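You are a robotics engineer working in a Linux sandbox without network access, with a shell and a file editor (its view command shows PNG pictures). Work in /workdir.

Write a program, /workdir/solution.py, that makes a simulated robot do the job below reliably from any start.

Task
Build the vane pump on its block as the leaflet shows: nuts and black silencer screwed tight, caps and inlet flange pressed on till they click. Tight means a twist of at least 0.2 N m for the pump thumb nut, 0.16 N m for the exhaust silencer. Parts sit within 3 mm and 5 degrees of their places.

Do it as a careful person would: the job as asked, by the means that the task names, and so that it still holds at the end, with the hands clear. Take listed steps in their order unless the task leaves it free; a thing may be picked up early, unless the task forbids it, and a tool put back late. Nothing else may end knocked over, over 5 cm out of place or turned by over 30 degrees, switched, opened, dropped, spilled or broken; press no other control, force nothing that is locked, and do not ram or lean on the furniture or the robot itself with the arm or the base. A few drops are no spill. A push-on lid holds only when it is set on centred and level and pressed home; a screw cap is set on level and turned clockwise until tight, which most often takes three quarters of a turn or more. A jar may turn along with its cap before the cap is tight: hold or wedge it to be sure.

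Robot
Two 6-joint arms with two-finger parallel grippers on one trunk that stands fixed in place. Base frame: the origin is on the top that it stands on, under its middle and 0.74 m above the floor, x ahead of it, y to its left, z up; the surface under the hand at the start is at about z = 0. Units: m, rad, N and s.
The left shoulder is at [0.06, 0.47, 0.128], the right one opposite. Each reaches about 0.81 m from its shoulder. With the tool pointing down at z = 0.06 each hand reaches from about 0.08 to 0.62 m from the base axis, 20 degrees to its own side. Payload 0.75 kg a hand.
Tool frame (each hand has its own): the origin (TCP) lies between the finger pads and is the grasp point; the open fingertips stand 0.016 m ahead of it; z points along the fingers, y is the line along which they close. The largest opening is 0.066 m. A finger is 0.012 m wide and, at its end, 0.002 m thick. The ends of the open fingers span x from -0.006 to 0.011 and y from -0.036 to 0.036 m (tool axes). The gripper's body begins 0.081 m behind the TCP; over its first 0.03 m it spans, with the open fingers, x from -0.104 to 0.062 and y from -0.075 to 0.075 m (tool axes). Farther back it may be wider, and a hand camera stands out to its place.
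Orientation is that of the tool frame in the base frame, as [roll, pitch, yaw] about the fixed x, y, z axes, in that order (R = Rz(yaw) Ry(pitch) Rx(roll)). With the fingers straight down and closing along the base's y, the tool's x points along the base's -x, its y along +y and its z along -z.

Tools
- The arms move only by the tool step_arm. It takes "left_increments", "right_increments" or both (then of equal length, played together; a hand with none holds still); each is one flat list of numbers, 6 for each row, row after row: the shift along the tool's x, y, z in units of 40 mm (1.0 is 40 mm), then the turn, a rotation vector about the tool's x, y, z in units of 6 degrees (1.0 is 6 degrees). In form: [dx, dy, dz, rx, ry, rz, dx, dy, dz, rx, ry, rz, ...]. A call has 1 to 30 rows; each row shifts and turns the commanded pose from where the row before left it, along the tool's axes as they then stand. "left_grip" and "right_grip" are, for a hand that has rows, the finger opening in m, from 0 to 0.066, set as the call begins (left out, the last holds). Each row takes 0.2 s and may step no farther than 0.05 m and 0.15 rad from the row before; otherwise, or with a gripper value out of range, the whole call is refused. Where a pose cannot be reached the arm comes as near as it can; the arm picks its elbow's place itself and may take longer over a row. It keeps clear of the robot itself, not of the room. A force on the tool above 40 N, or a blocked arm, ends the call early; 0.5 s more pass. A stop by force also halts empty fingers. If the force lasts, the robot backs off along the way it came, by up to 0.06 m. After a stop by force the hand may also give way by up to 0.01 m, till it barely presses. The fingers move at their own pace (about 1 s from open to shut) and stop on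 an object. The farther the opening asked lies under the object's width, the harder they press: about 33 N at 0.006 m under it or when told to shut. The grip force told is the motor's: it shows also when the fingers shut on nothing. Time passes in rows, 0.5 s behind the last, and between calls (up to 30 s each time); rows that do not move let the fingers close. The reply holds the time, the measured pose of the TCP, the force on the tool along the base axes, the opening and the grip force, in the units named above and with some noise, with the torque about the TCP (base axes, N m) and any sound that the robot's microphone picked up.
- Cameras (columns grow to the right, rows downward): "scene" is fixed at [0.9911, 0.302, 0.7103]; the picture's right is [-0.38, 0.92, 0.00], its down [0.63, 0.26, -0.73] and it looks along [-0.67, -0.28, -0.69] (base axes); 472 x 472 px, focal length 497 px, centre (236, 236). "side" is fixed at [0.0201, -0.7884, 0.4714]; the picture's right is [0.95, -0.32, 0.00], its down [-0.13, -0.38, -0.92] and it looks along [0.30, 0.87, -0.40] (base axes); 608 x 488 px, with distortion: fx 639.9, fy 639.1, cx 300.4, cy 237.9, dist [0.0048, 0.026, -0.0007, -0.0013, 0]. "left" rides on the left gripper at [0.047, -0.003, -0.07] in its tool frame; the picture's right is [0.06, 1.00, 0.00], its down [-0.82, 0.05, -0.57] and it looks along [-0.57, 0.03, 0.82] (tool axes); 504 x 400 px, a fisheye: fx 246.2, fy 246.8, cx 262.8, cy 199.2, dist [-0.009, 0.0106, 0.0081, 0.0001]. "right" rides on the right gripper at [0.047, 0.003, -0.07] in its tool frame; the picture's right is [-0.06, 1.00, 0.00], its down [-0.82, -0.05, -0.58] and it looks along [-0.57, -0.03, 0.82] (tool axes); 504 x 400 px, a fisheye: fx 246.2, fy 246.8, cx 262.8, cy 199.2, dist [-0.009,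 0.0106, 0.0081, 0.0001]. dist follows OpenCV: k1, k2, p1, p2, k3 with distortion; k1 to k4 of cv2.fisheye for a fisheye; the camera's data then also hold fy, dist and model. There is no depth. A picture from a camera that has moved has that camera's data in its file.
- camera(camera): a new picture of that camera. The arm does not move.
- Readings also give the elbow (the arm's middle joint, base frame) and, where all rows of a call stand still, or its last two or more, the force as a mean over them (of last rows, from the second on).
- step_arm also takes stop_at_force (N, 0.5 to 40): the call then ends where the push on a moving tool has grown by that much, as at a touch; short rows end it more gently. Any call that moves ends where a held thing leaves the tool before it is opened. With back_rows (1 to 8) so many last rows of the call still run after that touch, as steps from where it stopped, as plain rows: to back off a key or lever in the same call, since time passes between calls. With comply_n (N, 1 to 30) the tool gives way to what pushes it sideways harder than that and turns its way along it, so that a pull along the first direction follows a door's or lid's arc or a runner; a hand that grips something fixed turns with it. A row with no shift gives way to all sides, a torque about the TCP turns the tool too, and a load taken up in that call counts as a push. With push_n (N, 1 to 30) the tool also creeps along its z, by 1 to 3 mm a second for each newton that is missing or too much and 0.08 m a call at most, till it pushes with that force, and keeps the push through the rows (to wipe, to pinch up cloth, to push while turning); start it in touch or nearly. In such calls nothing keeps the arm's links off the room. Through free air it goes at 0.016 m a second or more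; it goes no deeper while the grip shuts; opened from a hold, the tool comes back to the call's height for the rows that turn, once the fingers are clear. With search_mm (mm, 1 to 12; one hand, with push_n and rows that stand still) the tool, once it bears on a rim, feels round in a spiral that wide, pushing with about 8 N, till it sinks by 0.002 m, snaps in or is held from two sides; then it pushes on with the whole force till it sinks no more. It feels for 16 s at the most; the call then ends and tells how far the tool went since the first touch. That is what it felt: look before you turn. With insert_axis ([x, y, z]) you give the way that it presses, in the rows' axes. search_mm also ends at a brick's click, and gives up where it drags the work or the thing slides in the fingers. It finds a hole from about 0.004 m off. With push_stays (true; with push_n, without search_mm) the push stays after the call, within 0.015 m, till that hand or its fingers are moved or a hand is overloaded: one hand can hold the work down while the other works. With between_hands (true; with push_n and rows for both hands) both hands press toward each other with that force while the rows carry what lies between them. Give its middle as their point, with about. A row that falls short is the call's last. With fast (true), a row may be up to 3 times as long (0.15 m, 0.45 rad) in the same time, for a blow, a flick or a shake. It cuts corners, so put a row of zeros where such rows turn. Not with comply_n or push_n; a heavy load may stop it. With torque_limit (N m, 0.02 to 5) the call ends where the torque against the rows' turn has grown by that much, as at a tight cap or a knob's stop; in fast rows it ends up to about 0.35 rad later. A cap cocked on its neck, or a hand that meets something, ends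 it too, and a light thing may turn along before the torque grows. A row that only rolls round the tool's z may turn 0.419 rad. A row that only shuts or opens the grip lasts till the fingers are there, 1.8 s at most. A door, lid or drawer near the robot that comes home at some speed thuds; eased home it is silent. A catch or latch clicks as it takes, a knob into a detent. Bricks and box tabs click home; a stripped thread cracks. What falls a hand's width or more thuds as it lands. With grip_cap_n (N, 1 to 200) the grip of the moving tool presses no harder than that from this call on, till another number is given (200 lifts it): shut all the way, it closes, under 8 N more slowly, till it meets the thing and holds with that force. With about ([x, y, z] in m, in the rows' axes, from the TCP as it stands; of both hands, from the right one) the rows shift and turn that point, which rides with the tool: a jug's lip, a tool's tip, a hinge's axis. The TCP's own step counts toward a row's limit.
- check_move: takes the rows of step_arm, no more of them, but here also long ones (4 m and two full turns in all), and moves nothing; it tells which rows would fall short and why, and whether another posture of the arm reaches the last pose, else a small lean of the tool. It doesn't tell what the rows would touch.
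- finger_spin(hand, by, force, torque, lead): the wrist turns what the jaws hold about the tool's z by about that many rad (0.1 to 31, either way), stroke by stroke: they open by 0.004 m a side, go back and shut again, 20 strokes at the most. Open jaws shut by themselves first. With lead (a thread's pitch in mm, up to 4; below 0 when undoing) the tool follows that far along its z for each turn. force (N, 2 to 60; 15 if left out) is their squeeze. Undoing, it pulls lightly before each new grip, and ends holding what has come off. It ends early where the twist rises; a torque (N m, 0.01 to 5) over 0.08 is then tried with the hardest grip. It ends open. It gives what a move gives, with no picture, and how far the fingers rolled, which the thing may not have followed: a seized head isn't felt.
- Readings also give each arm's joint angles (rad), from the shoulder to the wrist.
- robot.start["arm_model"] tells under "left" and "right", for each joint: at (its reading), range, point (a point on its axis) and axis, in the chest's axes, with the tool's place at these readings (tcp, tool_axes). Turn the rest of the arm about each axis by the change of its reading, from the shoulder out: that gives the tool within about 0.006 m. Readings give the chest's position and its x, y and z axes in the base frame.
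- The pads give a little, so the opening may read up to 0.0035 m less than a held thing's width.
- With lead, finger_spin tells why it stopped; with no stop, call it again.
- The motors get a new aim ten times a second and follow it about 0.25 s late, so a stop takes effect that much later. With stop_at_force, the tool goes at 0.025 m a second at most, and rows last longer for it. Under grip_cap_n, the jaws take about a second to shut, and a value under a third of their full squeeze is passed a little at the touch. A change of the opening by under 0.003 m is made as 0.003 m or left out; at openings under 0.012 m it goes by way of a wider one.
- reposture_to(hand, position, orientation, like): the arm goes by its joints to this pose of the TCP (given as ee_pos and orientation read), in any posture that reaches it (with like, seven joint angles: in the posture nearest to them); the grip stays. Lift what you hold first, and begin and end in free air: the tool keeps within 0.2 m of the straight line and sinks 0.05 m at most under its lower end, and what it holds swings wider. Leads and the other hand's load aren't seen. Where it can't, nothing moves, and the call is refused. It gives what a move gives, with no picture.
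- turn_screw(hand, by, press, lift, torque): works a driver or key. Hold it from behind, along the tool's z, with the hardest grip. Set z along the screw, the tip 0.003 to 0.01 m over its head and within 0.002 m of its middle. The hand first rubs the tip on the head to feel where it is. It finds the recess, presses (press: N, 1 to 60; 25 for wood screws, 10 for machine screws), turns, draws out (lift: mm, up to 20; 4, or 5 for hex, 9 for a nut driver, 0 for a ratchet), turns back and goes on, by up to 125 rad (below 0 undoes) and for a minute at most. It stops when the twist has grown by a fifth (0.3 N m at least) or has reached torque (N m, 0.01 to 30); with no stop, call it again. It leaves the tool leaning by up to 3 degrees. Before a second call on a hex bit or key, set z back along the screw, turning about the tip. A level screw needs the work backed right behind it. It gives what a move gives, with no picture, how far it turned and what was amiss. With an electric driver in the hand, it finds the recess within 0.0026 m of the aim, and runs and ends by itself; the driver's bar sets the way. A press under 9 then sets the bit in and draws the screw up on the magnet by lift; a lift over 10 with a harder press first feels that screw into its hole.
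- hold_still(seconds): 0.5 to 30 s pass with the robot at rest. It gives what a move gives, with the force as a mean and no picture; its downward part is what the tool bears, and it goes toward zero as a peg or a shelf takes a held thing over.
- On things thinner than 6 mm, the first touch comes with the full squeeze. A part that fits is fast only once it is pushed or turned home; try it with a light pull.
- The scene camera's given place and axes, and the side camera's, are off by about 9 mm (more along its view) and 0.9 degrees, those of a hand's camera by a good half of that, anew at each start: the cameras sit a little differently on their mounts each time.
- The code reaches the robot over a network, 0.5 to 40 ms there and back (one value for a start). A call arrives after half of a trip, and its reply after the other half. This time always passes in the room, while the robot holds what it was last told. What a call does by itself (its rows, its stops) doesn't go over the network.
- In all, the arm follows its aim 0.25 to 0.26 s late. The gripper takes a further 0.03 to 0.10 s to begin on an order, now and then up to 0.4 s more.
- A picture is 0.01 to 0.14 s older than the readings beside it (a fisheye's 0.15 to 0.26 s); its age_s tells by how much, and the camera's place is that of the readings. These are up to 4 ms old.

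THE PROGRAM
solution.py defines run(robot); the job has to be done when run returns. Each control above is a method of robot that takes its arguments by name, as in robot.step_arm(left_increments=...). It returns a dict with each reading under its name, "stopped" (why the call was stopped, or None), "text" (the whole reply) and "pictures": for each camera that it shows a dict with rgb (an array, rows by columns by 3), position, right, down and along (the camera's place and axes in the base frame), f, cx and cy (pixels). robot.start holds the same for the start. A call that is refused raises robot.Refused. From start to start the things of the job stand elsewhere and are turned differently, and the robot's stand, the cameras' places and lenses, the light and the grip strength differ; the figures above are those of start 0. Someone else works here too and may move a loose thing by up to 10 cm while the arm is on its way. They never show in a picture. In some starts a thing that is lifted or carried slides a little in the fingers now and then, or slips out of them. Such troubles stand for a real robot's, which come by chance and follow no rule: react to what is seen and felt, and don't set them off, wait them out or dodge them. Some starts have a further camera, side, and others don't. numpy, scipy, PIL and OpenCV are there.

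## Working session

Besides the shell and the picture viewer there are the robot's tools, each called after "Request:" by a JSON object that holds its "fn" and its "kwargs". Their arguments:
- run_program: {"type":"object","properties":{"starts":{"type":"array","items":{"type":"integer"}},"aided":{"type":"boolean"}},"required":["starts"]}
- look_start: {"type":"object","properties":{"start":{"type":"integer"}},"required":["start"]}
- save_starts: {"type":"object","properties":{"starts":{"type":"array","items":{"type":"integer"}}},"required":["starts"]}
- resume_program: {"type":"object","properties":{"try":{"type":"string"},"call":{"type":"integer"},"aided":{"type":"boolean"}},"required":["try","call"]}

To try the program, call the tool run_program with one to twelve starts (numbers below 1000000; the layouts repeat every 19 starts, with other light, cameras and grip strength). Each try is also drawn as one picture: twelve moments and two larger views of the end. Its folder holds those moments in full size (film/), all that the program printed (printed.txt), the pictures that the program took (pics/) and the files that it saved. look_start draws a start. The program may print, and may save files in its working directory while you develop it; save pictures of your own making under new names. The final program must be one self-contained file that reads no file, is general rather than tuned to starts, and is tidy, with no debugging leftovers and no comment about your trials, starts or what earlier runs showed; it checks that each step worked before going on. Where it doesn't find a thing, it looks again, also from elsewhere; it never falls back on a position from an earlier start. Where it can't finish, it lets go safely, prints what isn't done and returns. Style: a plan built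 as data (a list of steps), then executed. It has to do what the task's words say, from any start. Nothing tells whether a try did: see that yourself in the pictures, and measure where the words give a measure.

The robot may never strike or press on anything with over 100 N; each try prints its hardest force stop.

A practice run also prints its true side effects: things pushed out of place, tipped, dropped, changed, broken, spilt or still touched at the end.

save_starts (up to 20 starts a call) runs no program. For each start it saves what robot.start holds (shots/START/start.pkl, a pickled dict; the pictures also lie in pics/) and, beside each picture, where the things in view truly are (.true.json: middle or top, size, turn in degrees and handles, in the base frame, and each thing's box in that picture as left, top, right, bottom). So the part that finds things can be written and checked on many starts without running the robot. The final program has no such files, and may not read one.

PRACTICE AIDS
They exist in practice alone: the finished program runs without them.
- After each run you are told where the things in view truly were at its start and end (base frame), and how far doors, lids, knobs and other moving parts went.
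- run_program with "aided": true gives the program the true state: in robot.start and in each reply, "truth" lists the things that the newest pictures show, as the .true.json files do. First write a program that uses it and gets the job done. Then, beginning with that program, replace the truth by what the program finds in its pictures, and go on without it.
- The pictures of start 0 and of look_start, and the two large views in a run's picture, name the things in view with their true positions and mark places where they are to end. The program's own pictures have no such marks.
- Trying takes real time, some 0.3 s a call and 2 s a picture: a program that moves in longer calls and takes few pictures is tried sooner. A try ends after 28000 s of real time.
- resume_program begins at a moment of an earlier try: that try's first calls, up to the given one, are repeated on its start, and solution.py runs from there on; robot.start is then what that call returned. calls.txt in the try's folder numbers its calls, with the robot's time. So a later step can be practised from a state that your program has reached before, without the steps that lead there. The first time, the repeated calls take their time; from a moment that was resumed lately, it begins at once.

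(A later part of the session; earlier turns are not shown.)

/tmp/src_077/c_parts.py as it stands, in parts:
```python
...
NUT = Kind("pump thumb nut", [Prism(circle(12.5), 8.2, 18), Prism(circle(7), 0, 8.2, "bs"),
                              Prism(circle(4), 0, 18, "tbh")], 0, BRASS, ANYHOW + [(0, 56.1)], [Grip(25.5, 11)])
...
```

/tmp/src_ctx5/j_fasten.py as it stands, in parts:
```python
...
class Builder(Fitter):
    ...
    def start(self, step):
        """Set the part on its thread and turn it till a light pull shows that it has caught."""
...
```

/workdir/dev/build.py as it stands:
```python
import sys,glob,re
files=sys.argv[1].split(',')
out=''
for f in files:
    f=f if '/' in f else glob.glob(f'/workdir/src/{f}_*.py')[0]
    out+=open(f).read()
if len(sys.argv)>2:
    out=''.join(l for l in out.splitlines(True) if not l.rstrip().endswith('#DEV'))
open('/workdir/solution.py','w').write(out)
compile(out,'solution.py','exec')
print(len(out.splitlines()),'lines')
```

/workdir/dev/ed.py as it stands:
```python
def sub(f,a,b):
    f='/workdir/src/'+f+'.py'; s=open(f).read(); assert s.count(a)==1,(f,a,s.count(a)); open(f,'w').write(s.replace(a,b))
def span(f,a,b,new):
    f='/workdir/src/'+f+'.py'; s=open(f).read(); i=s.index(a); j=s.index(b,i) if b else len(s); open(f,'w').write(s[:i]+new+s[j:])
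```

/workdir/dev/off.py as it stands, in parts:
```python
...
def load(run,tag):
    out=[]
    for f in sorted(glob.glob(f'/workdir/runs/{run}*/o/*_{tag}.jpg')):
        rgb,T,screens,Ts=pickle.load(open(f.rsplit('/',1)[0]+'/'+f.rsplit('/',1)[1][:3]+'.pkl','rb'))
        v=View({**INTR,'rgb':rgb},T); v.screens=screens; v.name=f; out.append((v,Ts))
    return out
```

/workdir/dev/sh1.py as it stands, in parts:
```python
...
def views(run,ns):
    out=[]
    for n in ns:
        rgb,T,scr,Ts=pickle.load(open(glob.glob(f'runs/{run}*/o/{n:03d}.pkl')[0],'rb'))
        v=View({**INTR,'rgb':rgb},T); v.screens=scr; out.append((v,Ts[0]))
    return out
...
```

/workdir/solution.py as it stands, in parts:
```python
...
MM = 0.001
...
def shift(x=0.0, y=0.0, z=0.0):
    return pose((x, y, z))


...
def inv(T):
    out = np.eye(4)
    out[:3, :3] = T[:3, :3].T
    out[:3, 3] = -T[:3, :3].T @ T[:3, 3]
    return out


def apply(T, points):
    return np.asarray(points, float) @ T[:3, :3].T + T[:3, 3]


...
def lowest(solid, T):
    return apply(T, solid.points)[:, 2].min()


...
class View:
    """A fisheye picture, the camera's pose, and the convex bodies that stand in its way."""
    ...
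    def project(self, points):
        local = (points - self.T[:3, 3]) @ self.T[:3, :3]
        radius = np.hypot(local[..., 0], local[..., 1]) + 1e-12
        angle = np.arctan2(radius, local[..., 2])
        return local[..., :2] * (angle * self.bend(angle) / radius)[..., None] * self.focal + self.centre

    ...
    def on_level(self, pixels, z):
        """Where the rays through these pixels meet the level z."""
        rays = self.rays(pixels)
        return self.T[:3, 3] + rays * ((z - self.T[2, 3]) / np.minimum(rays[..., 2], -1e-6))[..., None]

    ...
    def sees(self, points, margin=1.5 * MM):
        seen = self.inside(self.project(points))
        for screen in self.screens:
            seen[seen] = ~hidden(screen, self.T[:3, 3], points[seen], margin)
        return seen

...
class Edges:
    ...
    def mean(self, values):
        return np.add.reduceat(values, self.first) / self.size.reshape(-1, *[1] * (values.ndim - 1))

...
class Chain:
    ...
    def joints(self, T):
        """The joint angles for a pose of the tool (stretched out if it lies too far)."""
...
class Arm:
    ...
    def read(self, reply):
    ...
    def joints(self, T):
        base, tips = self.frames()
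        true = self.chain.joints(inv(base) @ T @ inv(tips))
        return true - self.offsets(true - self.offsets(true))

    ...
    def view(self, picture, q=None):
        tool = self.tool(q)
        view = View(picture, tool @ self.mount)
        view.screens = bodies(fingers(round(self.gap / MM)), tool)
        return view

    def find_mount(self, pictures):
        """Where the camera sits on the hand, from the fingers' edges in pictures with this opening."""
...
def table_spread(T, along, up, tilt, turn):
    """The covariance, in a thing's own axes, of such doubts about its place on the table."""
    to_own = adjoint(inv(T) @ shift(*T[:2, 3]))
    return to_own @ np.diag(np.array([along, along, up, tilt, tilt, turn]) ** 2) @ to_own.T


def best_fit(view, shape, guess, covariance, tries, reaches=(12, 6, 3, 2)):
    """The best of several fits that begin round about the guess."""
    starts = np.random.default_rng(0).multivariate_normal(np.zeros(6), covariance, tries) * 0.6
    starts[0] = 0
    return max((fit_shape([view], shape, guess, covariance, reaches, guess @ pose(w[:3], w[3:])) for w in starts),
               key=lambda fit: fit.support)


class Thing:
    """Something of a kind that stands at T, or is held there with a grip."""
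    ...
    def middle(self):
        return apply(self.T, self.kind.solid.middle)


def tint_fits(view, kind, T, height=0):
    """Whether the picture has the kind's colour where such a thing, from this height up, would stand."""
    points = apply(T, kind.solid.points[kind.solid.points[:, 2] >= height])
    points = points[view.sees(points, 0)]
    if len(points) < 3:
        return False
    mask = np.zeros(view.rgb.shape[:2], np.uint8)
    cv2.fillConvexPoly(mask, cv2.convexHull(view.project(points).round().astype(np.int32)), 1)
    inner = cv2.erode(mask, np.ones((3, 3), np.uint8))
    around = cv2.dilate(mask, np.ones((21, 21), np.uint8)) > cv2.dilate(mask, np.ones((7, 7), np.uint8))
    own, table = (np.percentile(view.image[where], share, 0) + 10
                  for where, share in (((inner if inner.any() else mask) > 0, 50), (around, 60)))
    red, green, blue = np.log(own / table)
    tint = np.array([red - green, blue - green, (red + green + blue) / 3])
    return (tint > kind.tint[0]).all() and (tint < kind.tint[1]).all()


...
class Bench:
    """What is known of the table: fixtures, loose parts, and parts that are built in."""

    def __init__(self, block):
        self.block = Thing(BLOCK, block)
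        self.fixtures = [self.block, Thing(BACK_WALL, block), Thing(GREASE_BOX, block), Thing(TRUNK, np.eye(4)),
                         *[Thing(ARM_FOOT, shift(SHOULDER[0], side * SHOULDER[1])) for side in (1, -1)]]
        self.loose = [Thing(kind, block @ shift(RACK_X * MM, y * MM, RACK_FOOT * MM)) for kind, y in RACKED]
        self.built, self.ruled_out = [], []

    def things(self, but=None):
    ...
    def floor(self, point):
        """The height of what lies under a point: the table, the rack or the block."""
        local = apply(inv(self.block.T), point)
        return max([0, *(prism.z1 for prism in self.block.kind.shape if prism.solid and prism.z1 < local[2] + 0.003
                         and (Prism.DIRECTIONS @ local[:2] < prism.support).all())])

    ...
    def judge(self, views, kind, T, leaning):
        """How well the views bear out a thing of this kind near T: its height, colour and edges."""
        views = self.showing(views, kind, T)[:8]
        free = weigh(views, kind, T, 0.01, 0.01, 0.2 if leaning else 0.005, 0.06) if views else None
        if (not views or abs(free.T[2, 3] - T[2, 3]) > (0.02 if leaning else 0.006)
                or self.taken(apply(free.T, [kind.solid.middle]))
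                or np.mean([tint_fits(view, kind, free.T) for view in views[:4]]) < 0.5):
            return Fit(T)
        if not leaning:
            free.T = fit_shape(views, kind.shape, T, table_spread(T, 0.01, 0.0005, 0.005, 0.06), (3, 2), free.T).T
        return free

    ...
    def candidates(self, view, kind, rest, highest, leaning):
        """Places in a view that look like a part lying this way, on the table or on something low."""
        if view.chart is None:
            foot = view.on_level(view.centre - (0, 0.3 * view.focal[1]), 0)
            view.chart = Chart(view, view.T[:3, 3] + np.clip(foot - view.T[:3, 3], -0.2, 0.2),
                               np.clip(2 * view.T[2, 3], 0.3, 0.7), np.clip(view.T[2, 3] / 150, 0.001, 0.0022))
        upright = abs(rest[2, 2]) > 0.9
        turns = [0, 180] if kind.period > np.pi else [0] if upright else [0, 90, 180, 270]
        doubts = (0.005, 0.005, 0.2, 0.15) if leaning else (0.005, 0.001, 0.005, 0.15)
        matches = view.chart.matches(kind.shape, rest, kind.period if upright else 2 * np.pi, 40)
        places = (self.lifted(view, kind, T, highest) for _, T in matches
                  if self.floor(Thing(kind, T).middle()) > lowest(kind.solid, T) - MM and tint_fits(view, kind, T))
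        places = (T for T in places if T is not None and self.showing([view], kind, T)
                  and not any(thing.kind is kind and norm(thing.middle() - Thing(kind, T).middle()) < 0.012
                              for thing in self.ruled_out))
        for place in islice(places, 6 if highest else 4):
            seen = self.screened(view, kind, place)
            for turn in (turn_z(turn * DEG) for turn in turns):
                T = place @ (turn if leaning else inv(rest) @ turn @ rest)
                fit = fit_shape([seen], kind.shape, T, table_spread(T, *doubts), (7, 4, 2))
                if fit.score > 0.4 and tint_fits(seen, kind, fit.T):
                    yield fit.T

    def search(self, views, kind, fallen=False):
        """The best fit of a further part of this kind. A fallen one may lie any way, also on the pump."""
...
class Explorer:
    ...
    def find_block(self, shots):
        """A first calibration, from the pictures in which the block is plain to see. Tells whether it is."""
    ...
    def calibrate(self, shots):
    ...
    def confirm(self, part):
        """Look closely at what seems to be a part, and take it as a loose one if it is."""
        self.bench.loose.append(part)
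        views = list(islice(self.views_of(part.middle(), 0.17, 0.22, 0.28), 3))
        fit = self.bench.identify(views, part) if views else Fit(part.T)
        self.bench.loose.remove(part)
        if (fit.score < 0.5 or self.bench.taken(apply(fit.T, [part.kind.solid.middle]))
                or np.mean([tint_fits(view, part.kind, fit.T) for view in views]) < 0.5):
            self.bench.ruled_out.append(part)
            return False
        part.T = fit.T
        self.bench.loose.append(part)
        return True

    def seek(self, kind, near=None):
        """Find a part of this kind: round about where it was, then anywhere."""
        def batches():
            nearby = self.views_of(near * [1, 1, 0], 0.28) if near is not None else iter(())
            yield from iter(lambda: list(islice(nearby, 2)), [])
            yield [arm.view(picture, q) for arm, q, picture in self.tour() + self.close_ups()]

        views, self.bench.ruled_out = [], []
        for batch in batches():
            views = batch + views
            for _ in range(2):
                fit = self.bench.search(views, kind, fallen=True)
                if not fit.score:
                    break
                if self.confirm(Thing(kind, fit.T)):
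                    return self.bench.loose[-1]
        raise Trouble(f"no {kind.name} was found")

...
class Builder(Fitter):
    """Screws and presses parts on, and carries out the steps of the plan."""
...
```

View /workdir/runs/079_start366/film.png

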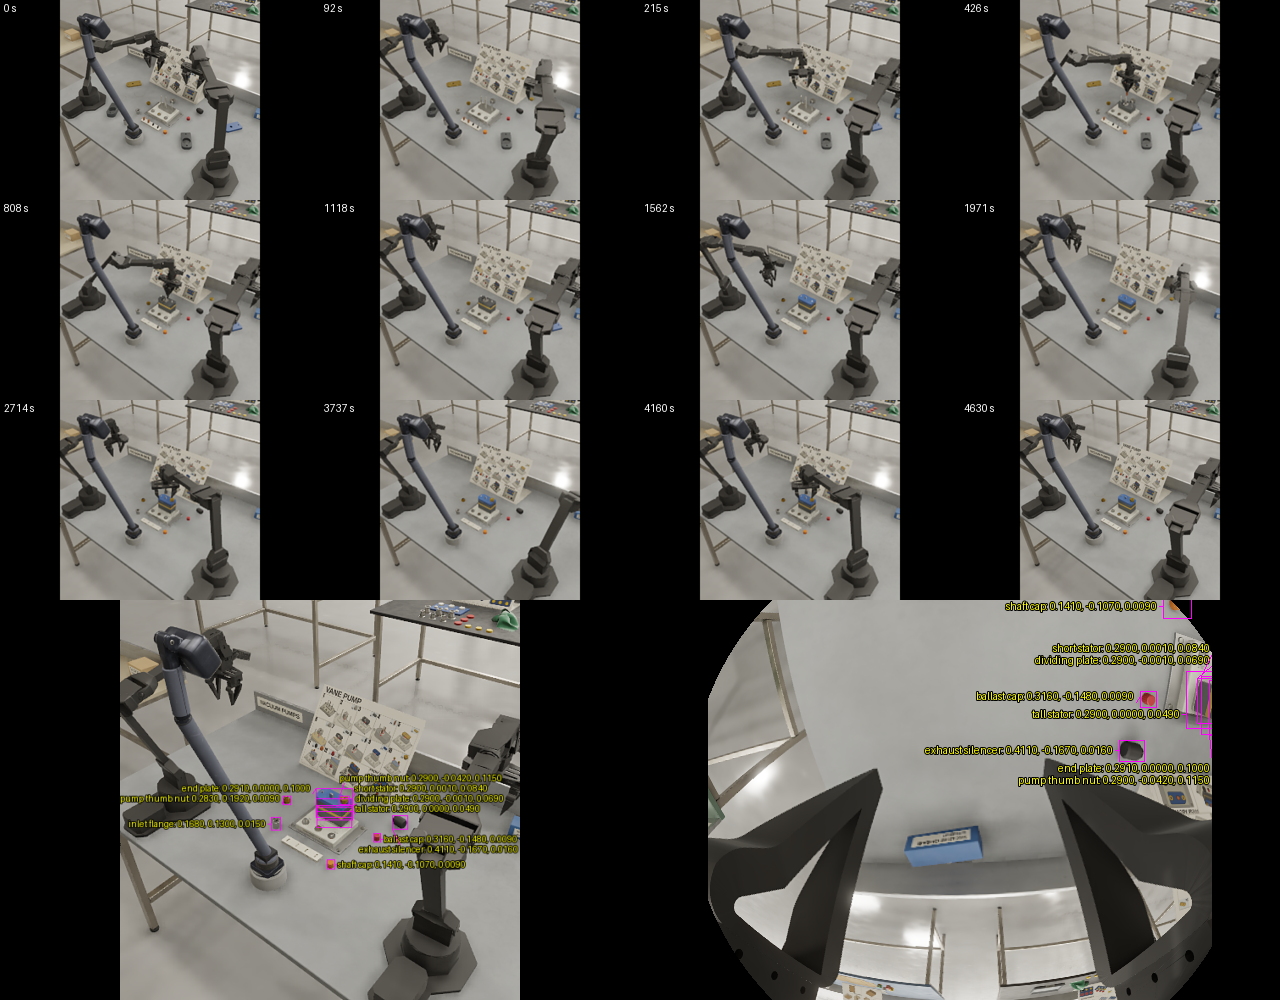

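```bash
cd /workdir; ls dev; python3 - <<'EOF'
import glob,os,json
R='runs/079_start366'
cams=[l.split() for l in open(R+'/calls.txt') if 'camera' in l]
fs=sorted(glob.glob(R+'/pics/*.json'),key=lambda f:int(os.path.basename(f).split('_')[0]))
fs=[f for f in fs if not os.path.basename(f).startswith('000')]
print(len(cams),len(fs))
for c,f in zip(cams,fs):
    t=float(c[1])
    if 1480<t<2150 : print(c[0],t,os.path.basename(f)[:-5],json.load(open(f))['position'])
EOF
```

```text
around.sh
b1.py
b2.pkl
b2.py
b3.pkl
b3.py
b4.pkl
b4.py
bench_100.pkl
bench_101.pkl
bench_102.pkl
bench_103.pkl
bench_104.pkl
bench_105.pkl
bench_106.pkl
bench_107.pkl
bench_108.pkl
bench_109.pkl
bench_110.pkl
bench_111.pkl
bench_112.pkl
bench_113.pkl
bench_114.pkl
bench_115.pkl
bench_116.pkl
bench_117.pkl
bench_118.pkl
blk.py
build.py
cam0.py
cm.py
crop.py
crop2.py
crop3.py
dbg.py
drop.py
drops.py
ed.py
f0.py
f1.py
f2.py
h1.py
h10.py
h11.py
h12.py
h2.py
h3.py
h4.py
h5.py
h6.py
h7.py
h8.py
h9.py
ins.py
k1.py
k2.py
k3.py
kin.py
lay.py
lib0.py
m1.py
mk.sh
mont.py
off.py
p1.py
p2.py
p3.py
p4.py
par.sh
plot.py
r1.py
r10.py
r2.py
r3.py
r4.py
r5.py
r6.py
r7.py
r8.py
r9.py
sh1.py
sheet.py
show.py
small.pkl
so.py
spin.py
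spin2.py
stat.py
sv.py
sv0.py
sv1.py
sv10.py
sv11.py
sv12.py
sv13.py
sv2.py
sv3.py
sv4.py
sv5.py
sv6.py
sv7.py
sv8.py
sv9.py
sv_100.pkl
sv_101.pkl
sv_102.pkl
sv_103.pkl
sv_104.pkl
sv_105.pkl
sv_106.pkl
sv_107.pkl
sv_108.pkl
sv_109.pkl
sv_110.pkl
sv_111.pkl
sv_112.pkl
sv_113.pkl
sv_114.pkl
sv_115.pkl
sv_116.pkl
sv_117.pkl
sv_118.pkl
t1.py
t2.py
t3.py
t4.py
tools.py
tr.sh
vs.py
vs2.py
vs3.py
vs4.py
vs5.py
wall.py
x0.py
x1.py
x2.py
x3.py
x4.py
x5.py
x6.py
x7.py
y0.py
y1.py
y2.py
y3.py
yaw.py
z1.py
z10.py
z11.py
z12.py
z13.py
z2.py
z3.py
z4.py
z5.py
z6.py
z7.py
z8.py
z9.py
531 531
754 1484.8 809_right [0.4489, -0.4055, 0.1201]
757 1495.3 812_right [0.2809, -0.0395, 0.2304]
761 1501.8 816_right [0.2824, -0.0381, 0.2094]
771 1513.0 826_right [0.2838, -0.038, 0.1815]
776 1520.2 831_right [0.2821, -0.038, 0.2337]
783 1535.2 838_left [0.2268, 0.1626, 0.1468]
785 1537.7 840_left [0.2274, 0.1617, 0.1081]
790 1545.3 845_left [0.2286, 0.1619, 0.1151]
795 1555.0 850_left [0.1453, 0.1357, 0.2418]
798 1562.5 854_left [0.1979, 0.2656, 0.2277]
801 1572.1 857_left [0.2052, 0.1907, 0.1522]
804 1580.7 860_left [0.2377, 0.2729, 0.147]
807 1592.8 863_left [0.2404, 0.1094, 0.1434]
809 1602.1 865_left [0.2001, 0.0039, 0.2282]
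813 1618.0 869_left [0.3406, 0.251, 0.2456]
815 1626.3 871_left [0.3621, 0.138, 0.2609]
819 1643.2 875_left [0.0535, 0.1348, 0.1626]
821 1653.0 878_left [0.0842, 0.2469, 0.1663]
825 1667.0 882_right [0.1988, 0.0142, 0.2438]
828 1681.2 885_left [0.2543, 0.4152, 0.3491]
830 1684.8 887_left [0.2878, 0.4019, 0.3141]
832 1689.3 889_left [0.2262, 0.163, 0.3161]
834 1692.7 891_left [0.2367, 0.1637, 0.3359]
836 1697.1 893_left [0.2451, 0.1684, 0.337]
838 1702.2 895_left [0.2393, 0.2414, 0.3197]
840 1705.3 897_left [0.2391, 0.2652, 0.3383]
843 1712.9 900_left [0.3103, 0.249, 0.3387]
845 1717.2 902_left [0.3157, 0.3145, 0.3371]
848 1724.8 905_left [0.2987, 0.4645, 0.351]
850 1727.1 907_right [0.2549, -0.4153, 0.3478]
852 1730.7 909_right [0.2873, -0.4015, 0.3161]
854 1735.3 911_right [0.2244, -0.162, 0.3205]
856 1738.7 913_right [0.2319, -0.1599, 0.3355]
858 1743.0 916_right [0.2434, -0.165, 0.3386]
860 1748.0 918_right [0.2358, -0.2393, 0.3224]
862 1751.2 920_right [0.236, -0.2647, 0.3411]
865 1758.7 923_right [0.3078, -0.2507, 0.3407]
867 1763.1 925_right [0.3151, -0.3144, 0.3399]
870 1770.6 928_right [0.2948, -0.4669, 0.3555]
873 1781.5 931_right [0.1873, 0.0042, 0.2557]
875 1786.1 933_right [0.1834, -0.0753, 0.2406]
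877 1792.1 935_right [0.2649, -0.1416, 0.2216]
879 1797.1 937_right [0.3369, -0.0703, 0.2505]
883 1814.8 941_left [0.1867, -0.0019, 0.2518]
885 1819.9 943_left [0.1805, 0.0781, 0.2329]
887 1825.8 945_left [0.2606, 0.1468, 0.2131]
889 1831.0 947_left [0.3392, 0.08, 0.2398]
893 1873.1 952_right [0.4772, -0.504, 0.1982]
896 1880.5 955_right [0.5143, -0.5796, 0.191]
899 1892.2 958_right [0.5059, -0.4219, 0.1935]
902 1930.1 961_right [0.4811, -0.5328, 0.2009]
905 1937.7 964_right [0.5138, -0.6076, 0.1944]
908 1949.1 967_right [0.5096, -0.451, 0.1936]
915 1970.8 975_right [0.5659, -0.1359, 0.1588]
917 1973.4 977_right [0.5639, -0.137, 0.1174]
923 1982.7 983_right [0.5654, -0.1366, 0.1204]
926 1994.3 986_right [0.2421, -0.2085, 0.1192]
936 2009.5 996_right [0.2354, -0.2342, 0.1542]
938 2011.9 998_right [0.2339, -0.2337, 0.1171]
945 2023.2 1005_right [0.2363, -0.2337, 0.1236]
947 2030.1 1007_right [0.3057, -0.0754, 0.2271]
950 2034.5 1010_right [0.3063, -0.0747, 0.2111]
955 2040.1 1015_right [0.306, -0.075, 0.2051]
958 2045.2 1018_right [0.2491, -0.0543, 0.204]
963 2052.6 1023_right [0.2483, -0.0532, 0.2501]
965 2057.3 1025_right [0.2115, -0.0402, 0.2751]
967 2063.2 1027_right [0.2464, -0.1168, 0.2687]
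969 2069.1 1029_right [0.2952, -0.0799, 0.2329]
991 2108.1 1052_right [0.2443, -0.0454, 0.2005]
1012 2147.4 1073_right [0.244, -0.0452, 0.1978]
```

```bash
cd /workdir; python3 - <<'EOF'
import cv2,numpy as np
ims=[cv2.imread(f'runs/079_start366/pics/{n}_left.png') for n in (840,845,850,854,857,860,863,889,893)]
cv2.imwrite('v/a.png',np.vstack([np.hstack(ims[i:i+3]) for i in (0,3,6)]))
EOF
cat dev/off.py; sed -n 112,125p src/c_parts.py
```

```text
import glob
for f in sorted(glob.glob('/workdir/src/[a-y]_*.py'))+['/workdir/dev/tools.py']: exec(open(f).read())
SC=np.array([1000,1000,1000,57.3,57.3,57.3])
INTR=dict(f=246.2,fy=246.8,cx=262.8,cy=199.2,dist=[-0.009,0.0106,0.0081,0.0001])
def load(run,tag):
    out=[]
    for f in sorted(glob.glob(f'/workdir/runs/{run}*/o/*_{tag}.jpg')):
        rgb,T,screens,Ts=pickle.load(open(f.rsplit('/',1)[0]+'/'+f.rsplit('/',1)[1][:3]+'.pkl','rb'))
        v=View({**INTR,'rgb':rgb},T); v.screens=screens; v.name=f; out.append((v,Ts))
    return out
SHORT_STATOR = plate("short stator", 20, 11, 22.3, BORE_Y, GREY)
DIVIDING_PLATE = plate("dividing plate", 10, 7.5, 7, SHAFT_Y, BRASS)
END_PLATE = plate("end plate", 12, 8, 7, SHAFT_Y, BLUE)
BROWN_VANE, BLACK_VANE = vane("brown vane", 29, 26.5, BROWN), vane("black vane", 19, 17.5, BLACK)
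NUT = Kind("pump thumb nut", [Prism(circle(12.5), 8.2, 18), Prism(circle(7), 0, 8.2, "bs"),
                              Prism(circle(4), 0, 18, "tbh")], 0, BRASS, ANYHOW + [(0, 56.1)], [Grip(25.5, 11)])
SILENCER = Kind("exhaust silencer", [Prism(circle(15.9), 9, 36), Prism(circle(10.6), 0, 9, "bs"),
                                     Prism(circle(12.9), 36, 40, "t"), Prism(circle(5.2), 0, 9, "bh")],
                0, BLACK, [(0, 90), (0, 0), (0, 180)], [Grip(32, 28)])
SHAFT_CAP, BALLAST_CAP = cap("shaft cap", 10.4, 17, 6.5, ORANGE), cap("ballast cap", 9.4, 18, 4, RED)
FLANGE = Kind("inlet flange", [Prism(circle(14.6), 27, 30, "t"), Prism(circle(14.6), 27, 27, "b"),
                               Prism(circle(10.2), 0, 27, "bs"), Prism(circle(7.4), 0, 30, "tbh")],
              0, GREY, [(0, 0), (0, 80.5), (0, 180), (0, 90)], [Grip(30, 28), Grip(21, 11)])
ROTORS = [TALL_ROTOR, SHORT_ROTOR]
```

View /workdir/v/a.png

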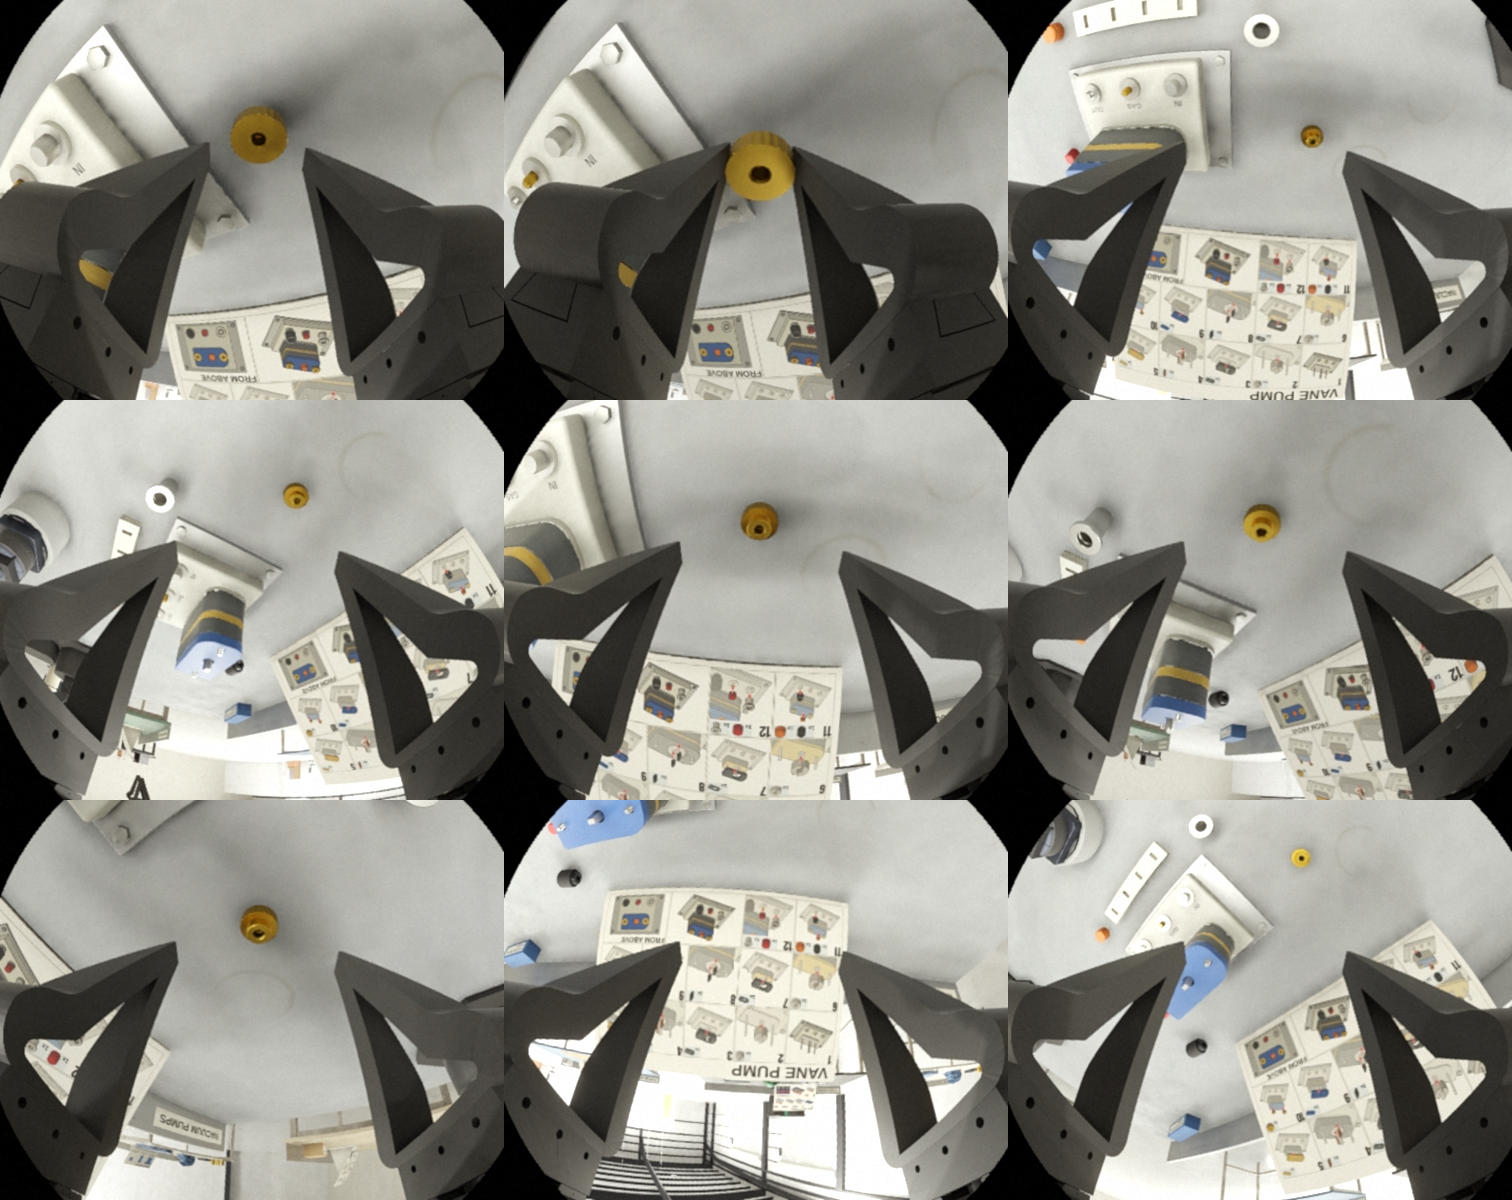

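```bash
cd /workdir; grep -n "^BRASS\|^GREY\|^BLACK\|^BROWN\|^BLUE\|^ORANGE\|^RED\|BRASS =" -A1 src/c_parts.py | head -20; cat > /tmp/n1.py <<'EOF'
import sys,json,glob,os,types,cv2,time
import numpy as np
src=open('/workdir/solution.py').read()
m=types.ModuleType('solution'); sys.modules['solution']=m; exec(src,m.__dict__)
from scipy.spatial.transform import Rotation
R='/workdir/runs/'+sys.argv[1]
fs=sorted(glob.glob(R+'/pics/*.json'),key=lambda f:int(os.path.basename(f).split('_')[0]))
def load(f):
    j=json.load(open(f)); j['rgb']=cv2.imread(f[:-5]+'.png')[:,:,::-1].copy(); return j
def camT(j):
    T=np.eye(4); M=np.array([j['right'],j['down'],j['along']]).T; u,_,v=np.linalg.svd(M); T[:3,:3]=u@v; T[:3,3]=j['position']; return T
def tint(view,kind,T):
    points=m.apply(T,kind.solid.points); points=points[view.sees(points,0)]
    mask=np.zeros(view.rgb.shape[:2],np.uint8)
    cv2.fillConvexPoly(mask,cv2.convexHull(view.project(points).round().astype(np.int32)),1)
    inner=cv2.erode(mask,np.ones((3,3),np.uint8))
    around=cv2.dilate(mask,np.ones((21,21),np.uint8))>cv2.dilate(mask,np.ones((7,7),np.uint8))
    own,table=(np.percentile(view.image[w],s,0)+10 for w,s in ((inner>0,50),(around,60)))
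    r,g,b=np.log(own/table); return np.array([r-g,b-g,(r+g+b)/3]).round(2)
if __name__=='__main__':
  print(m.NUT.tint)
  for n,px,rest in ((840,(259,133),0),(850,(303,136),1),(854,(296,96),1),(857,(255,122),1),(860,(253,123),1),(863,(259,124),1),(893,(293,57),1)):
    j=load(f'{R}/pics/{n}_left.json'); v=m.View(j,camT(j))
    p=v.on_level(np.array(px,float),0.009)
    out=[]
    for r in m.NUT.rests:
        T=m.shift(*p[:2])@r
        f=m.best_fit(v,m.NUT.shape,T,m.table_spread(T,0.005,0.01,0.05,0.2),5)
        out.append((round(f.score,2),round(f.support)))
        if abs(r[2,2]-(1-2*rest))<0.01: t=tint(v,m.NUT,f.T)
    print(n,p.round(3),out,t)
EOF
python3 /tmp/n1.py 079_start366
```

```text
98:GREY = ((-0.07, -0.1, -1.0), (0.07, 0.08, 0.6))
99:BLACK = ((-0.1, -0.1, -2.0), (0.1, 0.1, -0.2))
100:BRASS = ((0.0, -1.3, -1.2), (0.26, -0.1, 0.5))
101:BLUE = ((-0.5, 0.08, -0.8), (-0.04, 0.6, 0.3))
102:ORANGE = ((0.17, -1.1, -0.9), (0.6, -0.15, 0.3))
103:BROWN = ((0.1, -1.1, -1.5), (0.7, -0.08, 0.2))
104:RED = ((0.2, -0.14, -1.2), (1.2, 0.14, 0.2))
105-FLAT, ROLLING, ANYHOW = [(0, 0)], [(0, 0), (0, 90)], [(0, 0), (0, 90), (0, 180)]
--
115:BROWN_VANE, BLACK_VANE = vane("brown vane", 29, 26.5, BROWN), vane("black vane", 19, 17.5, BLACK)
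116-NUT = Kind("pump thumb nut", [Prism(circle(12.5), 8.2, 18), Prism(circle(7), 0, 8.2, "bs"),
((0.0, -1.3, -1.2), (0.26, -0.1, 0.5))
840 [0.273 0.138 0.009] [(np.float64(0.8), 19), (np.float64(0.42), 13), (np.float64(0.63), 21), (np.float64(0.38), 10)] [ 0.24 -0.99 -0.52]
850 [0.283 0.188 0.009] [(np.float64(0.75), 15), (np.float64(0.62), 14), (np.float64(0.64), 18), (np.float64(0.48), 9)] [ 0.28 -0.94 -0.76]
854 [0.28  0.197 0.009] [(np.float64(0.77), 18), (np.float64(0.55), 13), (np.float64(0.71), 21), (np.float64(0.46), 10)] [ 0.24 -0.92 -0.57]
857 [0.281 0.191 0.009] [(np.float64(0.75), 18), (np.float64(0.54), 16), (np.float64(0.71), 24), (np.float64(0.56), 14)] [ 0.29 -1.01 -0.7 ]
860 [0.278 0.198 0.009] [(np.float64(0.79), 20), (np.float64(0.5), 13), (np.float64(0.7), 24), (np.float64(0.43), 11)] [ 0.25 -0.95 -0.55]
863 [0.286 0.186 0.009] [(np.float64(0.87), 21), (np.float64(0.47), 13), (np.float64(0.8), 26), (np.float64(0.45), 12)] [ 0.3  -1.03 -0.61]
893 [0.283 0.196 0.009] [(np.float64(0.79), 13), (np.float64(0.49), 8), (np.float64(0.74), 17), (np.float64(0.5), 8)] [ 0.15 -0.85 -0.26]
```

```bash
cd /workdir; python3 - <<'EOF'
exec(open('dev/ed.py').read())
sub('f_bench','''def tint_fits(view, kind, T, height=0):
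    """Whether the picture has the kind's colour where such a thing, from this height up, would stand."""''','''def tint_fits(view, kind, T, height=0, slack=0):
    """Whether the picture has the kind's colour, give or take `slack`, where such a thing, from this
    height up, would stand."""''')
sub('f_bench','return (tint > kind.tint[0]).all() and (tint < kind.tint[1]).all()','return (tint + slack > kind.tint[0]).all() and (tint - slack < kind.tint[1]).all()')
sub('f_bench','''    """What is known of the table: fixtures, loose parts, and parts that are built in."""''','''    """What is known of the table: fixtures, loose parts, and parts that are built in.
    A search allows a part's colour to be off by `slack`."""''')
sub('f_bench','self.built, self.ruled_out = [], []','self.built, self.ruled_out, self.slack = [], [], 0')
sub('f_bench','np.mean([tint_fits(view, kind, free.T) for view in views[:4]])','np.mean([tint_fits(view, kind, free.T, slack=self.slack) for view in views[:4]])')
sub('f_bench','''                  if self.floor(Thing(kind, T).middle()) > lowest(kind.solid, T) - MM and tint_fits(view, kind, T))''','''                  if self.floor(Thing(kind, T).middle()) > lowest(kind.solid, T) - MM
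                  and tint_fits(view, kind, T, slack=self.slack))''')
sub('f_bench','tint_fits(seen, kind, fit.T):','tint_fits(seen, kind, fit.T, slack=self.slack):')
sub('h_work','''        """Look closely at what seems to be a part, and take it as a loose one if it is."""''','''        """Look closely at what seems to be a part, and take it as a loose one if it is.
        Colours are deeper from near by, in the hand's shade."""''')
sub('h_work','np.mean([tint_fits(view, part.kind, fit.T) for view in views]) < 0.5','np.mean([tint_fits(view, part.kind, fit.T, slack=self.bench.slack + 0.08) for view in views]) < 0.5')
sub('h_work','''        """Find a part of this kind: round about where it was, then anywhere."""''','''        """Find a part of this kind: round about where it was, then anywhere. After a search
        that finds nothing, the next one is less strict about the colour."""''')
sub('h_work','''                    return self.bench.loose[-1]
        raise Trouble''','''                    self.bench.slack = 0
                    return self.bench.loose[-1]
        self.bench.slack += 0.04
        raise Trouble''')
EOF
python3 dev/build.py a,b,c,d,e,f,g,h,i,j,k strip; awk 'length>120' solution.py; grep -n "tint_fits" solution.py
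cat > /tmp/n2.py <<'EOF'
import sys; sys.argv=['x','079_start366']
exec(open('/tmp/n1.py').read().split("if __name__")[0])
import types
# offline replay of survey + the failed search
def tool_q(arm,j):
    return arm.chain.joints(camT(j)@m.inv(NOM[arm.side]))
j0={s:load(f'{R}/pics/000_{s}.json') for s in ('left','right')}
NOM={}
for s,sg in (('left',1),('right',-1)):
    T=np.eye(4); r=np.array([0.06*sg,1,0]); a=np.array([-0.57,0.03*sg,0.82])
    NOM[s]=None
import pickle
st=pickle.load(open(sorted(glob.glob('/workdir/shots/*/start.pkl'))[0],'rb'))
for s in NOM:
    T=np.eye(4); T[:3,:3]=Rotation.from_euler('xyz',st[s+'_orientation']).as_matrix(); T[:3,3]=st[s+'_ee_pos']
    NOM[s]=m.inv(T)@camT(st['pictures'][s])
E=m.Builder(types.SimpleNamespace(start=st))
A={a.side:a for a in E.arms}
def shot(f):
    s=f[:-5].split('_')[-1]; j=load(f); return A[s],tool_q(A[s],j),j
fs=[f for f in fs if not os.path.basename(f).startswith('000')]
shots=[shot(f) for f in fs[:20]]
for a in E.arms: a.gap=0.066; a.find_mount([p for o,_,p in shots if o is a][::4])
print(E.find_block(shots)); E.calibrate(shots); E.calibrate(shots+[shot(f) for f in fs[20:26]])
def V(n):
    a,q,p=shot(f'{R}/pics/{n}_left.json'); return a.view(p,q)
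fit=E.bench.search([V(850),V(854)],m.NUT,True); print(fit.score,m.Thing(m.NUT,fit.T).middle(),fit.T[2,:3])
E.views_of=lambda *a:iter([V(857),V(860),V(863)])
part=m.Thing(m.NUT,fit.T); print(E.confirm(part),part.middle(),part.T[2,:3])
EOF
python3 /tmp/n2.py; python3 - <<'EOF'
import glob,os,json
R='/workdir/runs/079_start375'
cams=[l.split() for l in open(R+'/calls.txt') if 'camera' in l]
fs=sorted(glob.glob(R+'/pics/*.json'),key=lambda f:int(os.path.basename(f).split('_')[0]))
fs=[f for f in fs if not os.path.basename(f).startswith('000')]
print(' '.join(f"{c[1]}:{os.path.basename(f)[:-5]}:{json.load(open(f))['position'][2]:.2f}" for c,f in zip(cams,fs) if 850<float(c[1])<1150))
EOF
```

```text
2196 lines
990:def tint_fits(view, kind, T, height=0, slack=0):
1079:                or np.mean([tint_fits(view, kind, free.T, slack=self.slack) for view in views[:4]]) < 0.5):
1103:                  and tint_fits(view, kind, T, slack=self.slack))
1112:                if fit.score > 0.4 and tint_fits(seen, kind, fit.T, slack=self.slack):
1539:        if fit.score < (0.33 if tint_fits(seen, kind, fit.T) else 0.55) or abs(fit.T[2, 3] - part.T[2, 3]) > 0.005:
1566:                or np.mean([tint_fits(view, part.kind, fit.T, slack=self.bench.slack + 0.08) for view in views]) < 0.5):
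1880:            if sunk and fit.share > 0.55 and tint_fits(view, kind, fit.T, kind.height - MM):
True
0.6599803300110307 [0.28377487 0.19391017 0.00912225] [-9.51187902e-04 -5.78017196e-04 -9.99999381e-01]
True [0.28428586 0.19322071 0.00847746] [-5.70407851e-04  1.89621573e-04 -9.99999819e-01]
867.0:491_left:0.15 869.4:493_left:0.12 876.9:498_left:0.13 881.7:500_left:0.21 887.8:504_left:0.19 894.9:512_left:0.18 907.9:523_left:0.23 918.1:530_left:0.15 920.5:532_left:0.11 927.7:537_left:0.13 937.7:540_left:0.22 943.5:544_left:0.20 949.6:551_left:0.18 949.9:552_left:0.18 951.9:555_left:0.18 954.0:557_left:0.18 956.0:559_left:0.18 958.0:561_left:0.18 959.9:563_left:0.18 961.9:565_left:0.18 963.9:567_left:0.18 965.9:569_left:0.18 977.9:578_left:0.24 999.5:587_right:0.15 1002.0:590_right:0.11 1009.6:595_right:0.12 1019.5:598_right:0.23 1022.3:600_right:0.21 1031.5:609_right:0.18 1039.2:614_right:0.24 1047.5:620_right:0.16 1049.9:622_right:0.12 1057.3:628_right:0.12 1064.0:630_right:0.22 1068.1:633_right:0.21 1075.0:639_right:0.20 1079.6:642_right:0.21 1086.4:647_right:0.26 1091.0:649_right:0.28 1097.2:651_right:0.27 1104.5:653_right:0.23 1145.3:676_right:0.21
```

```bash
cd /workdir && cp solution.py /tmp/before_080.py && python3 dev/build.py a,b,c,d,e,f,g,h,i,j,k strip && cmp solution.py /tmp/before_080.py && echo same && awk 'length>120' solution.py | wc -l && grep -n -i -E "trace|note\(|DEV|truth|open\(|pickle" solution.py | head; wc -l solution.py; diff /tmp/clean_079.py solution.py
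```

```text
2196 lines
same
0
416:    off the guess may be: six standard deviations along and about the shape's axes, or a covariance."""
2196 solution.py
990,991c990,992
< def tint_fits(view, kind, T, height=0):
<     """Whether the picture has the kind's colour where such a thing, from this height up, would stand."""
---
> def tint_fits(view, kind, T, height=0, slack=0):
>     """Whether the picture has the kind's colour, give or take `slack`, where such a thing, from this
>     height up, would stand."""
1004c1005
<     return (tint > kind.tint[0]).all() and (tint < kind.tint[1]).all()
---
>     return (tint + slack > kind.tint[0]).all() and (tint - slack < kind.tint[1]).all()
1020c1021,1022
<     """What is known of the table: fixtures, loose parts, and parts that are built in."""
---
>     """What is known of the table: fixtures, loose parts, and parts that are built in.
>     A search allows a part's colour to be off by `slack`."""
1027c1029
<         self.built, self.ruled_out = [], []
---
>         self.built, self.ruled_out, self.slack = [], [], 0
1077c1079
<                 or np.mean([tint_fits(view, kind, free.T) for view in views[:4]]) < 0.5):
---
>                 or np.mean([tint_fits(view, kind, free.T, slack=self.slack) for view in views[:4]]) < 0.5):
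1100c1102,1103
<                   if self.floor(Thing(kind, T).middle()) > lowest(kind.solid, T) - MM and tint_fits(view, kind, T))
---
>                   if self.floor(Thing(kind, T).middle()) > lowest(kind.solid, T) - MM
>                   and tint_fits(view, kind, T, slack=self.slack))
1109c1112
<                 if fit.score > 0.4 and tint_fits(seen, kind, fit.T):
---
>                 if fit.score > 0.4 and tint_fits(seen, kind, fit.T, slack=self.slack):
1556c1559,1560
<         """Look closely at what seems to be a part, and take it as a loose one if it is."""
---
>         """Look closely at what seems to be a part, and take it as a loose one if it is.
>         Colours are deeper from near by, in the hand's shade."""
1562c1566
<                 or np.mean([tint_fits(view, part.kind, fit.T) for view in views]) < 0.5):
---
>                 or np.mean([tint_fits(view, part.kind, fit.T, slack=self.bench.slack + 0.08) for view in views]) < 0.5):
1570c1574,1575
<         """Find a part of this kind: round about where it was, then anywhere."""
---
>         """Find a part of this kind: round about where it was, then anywhere. After a search
>         that finds nothing, the next one is less strict about the colour."""
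1583a1589
>                     self.bench.slack = 0
1584a1591
>         self.bench.slack += 0.04
```

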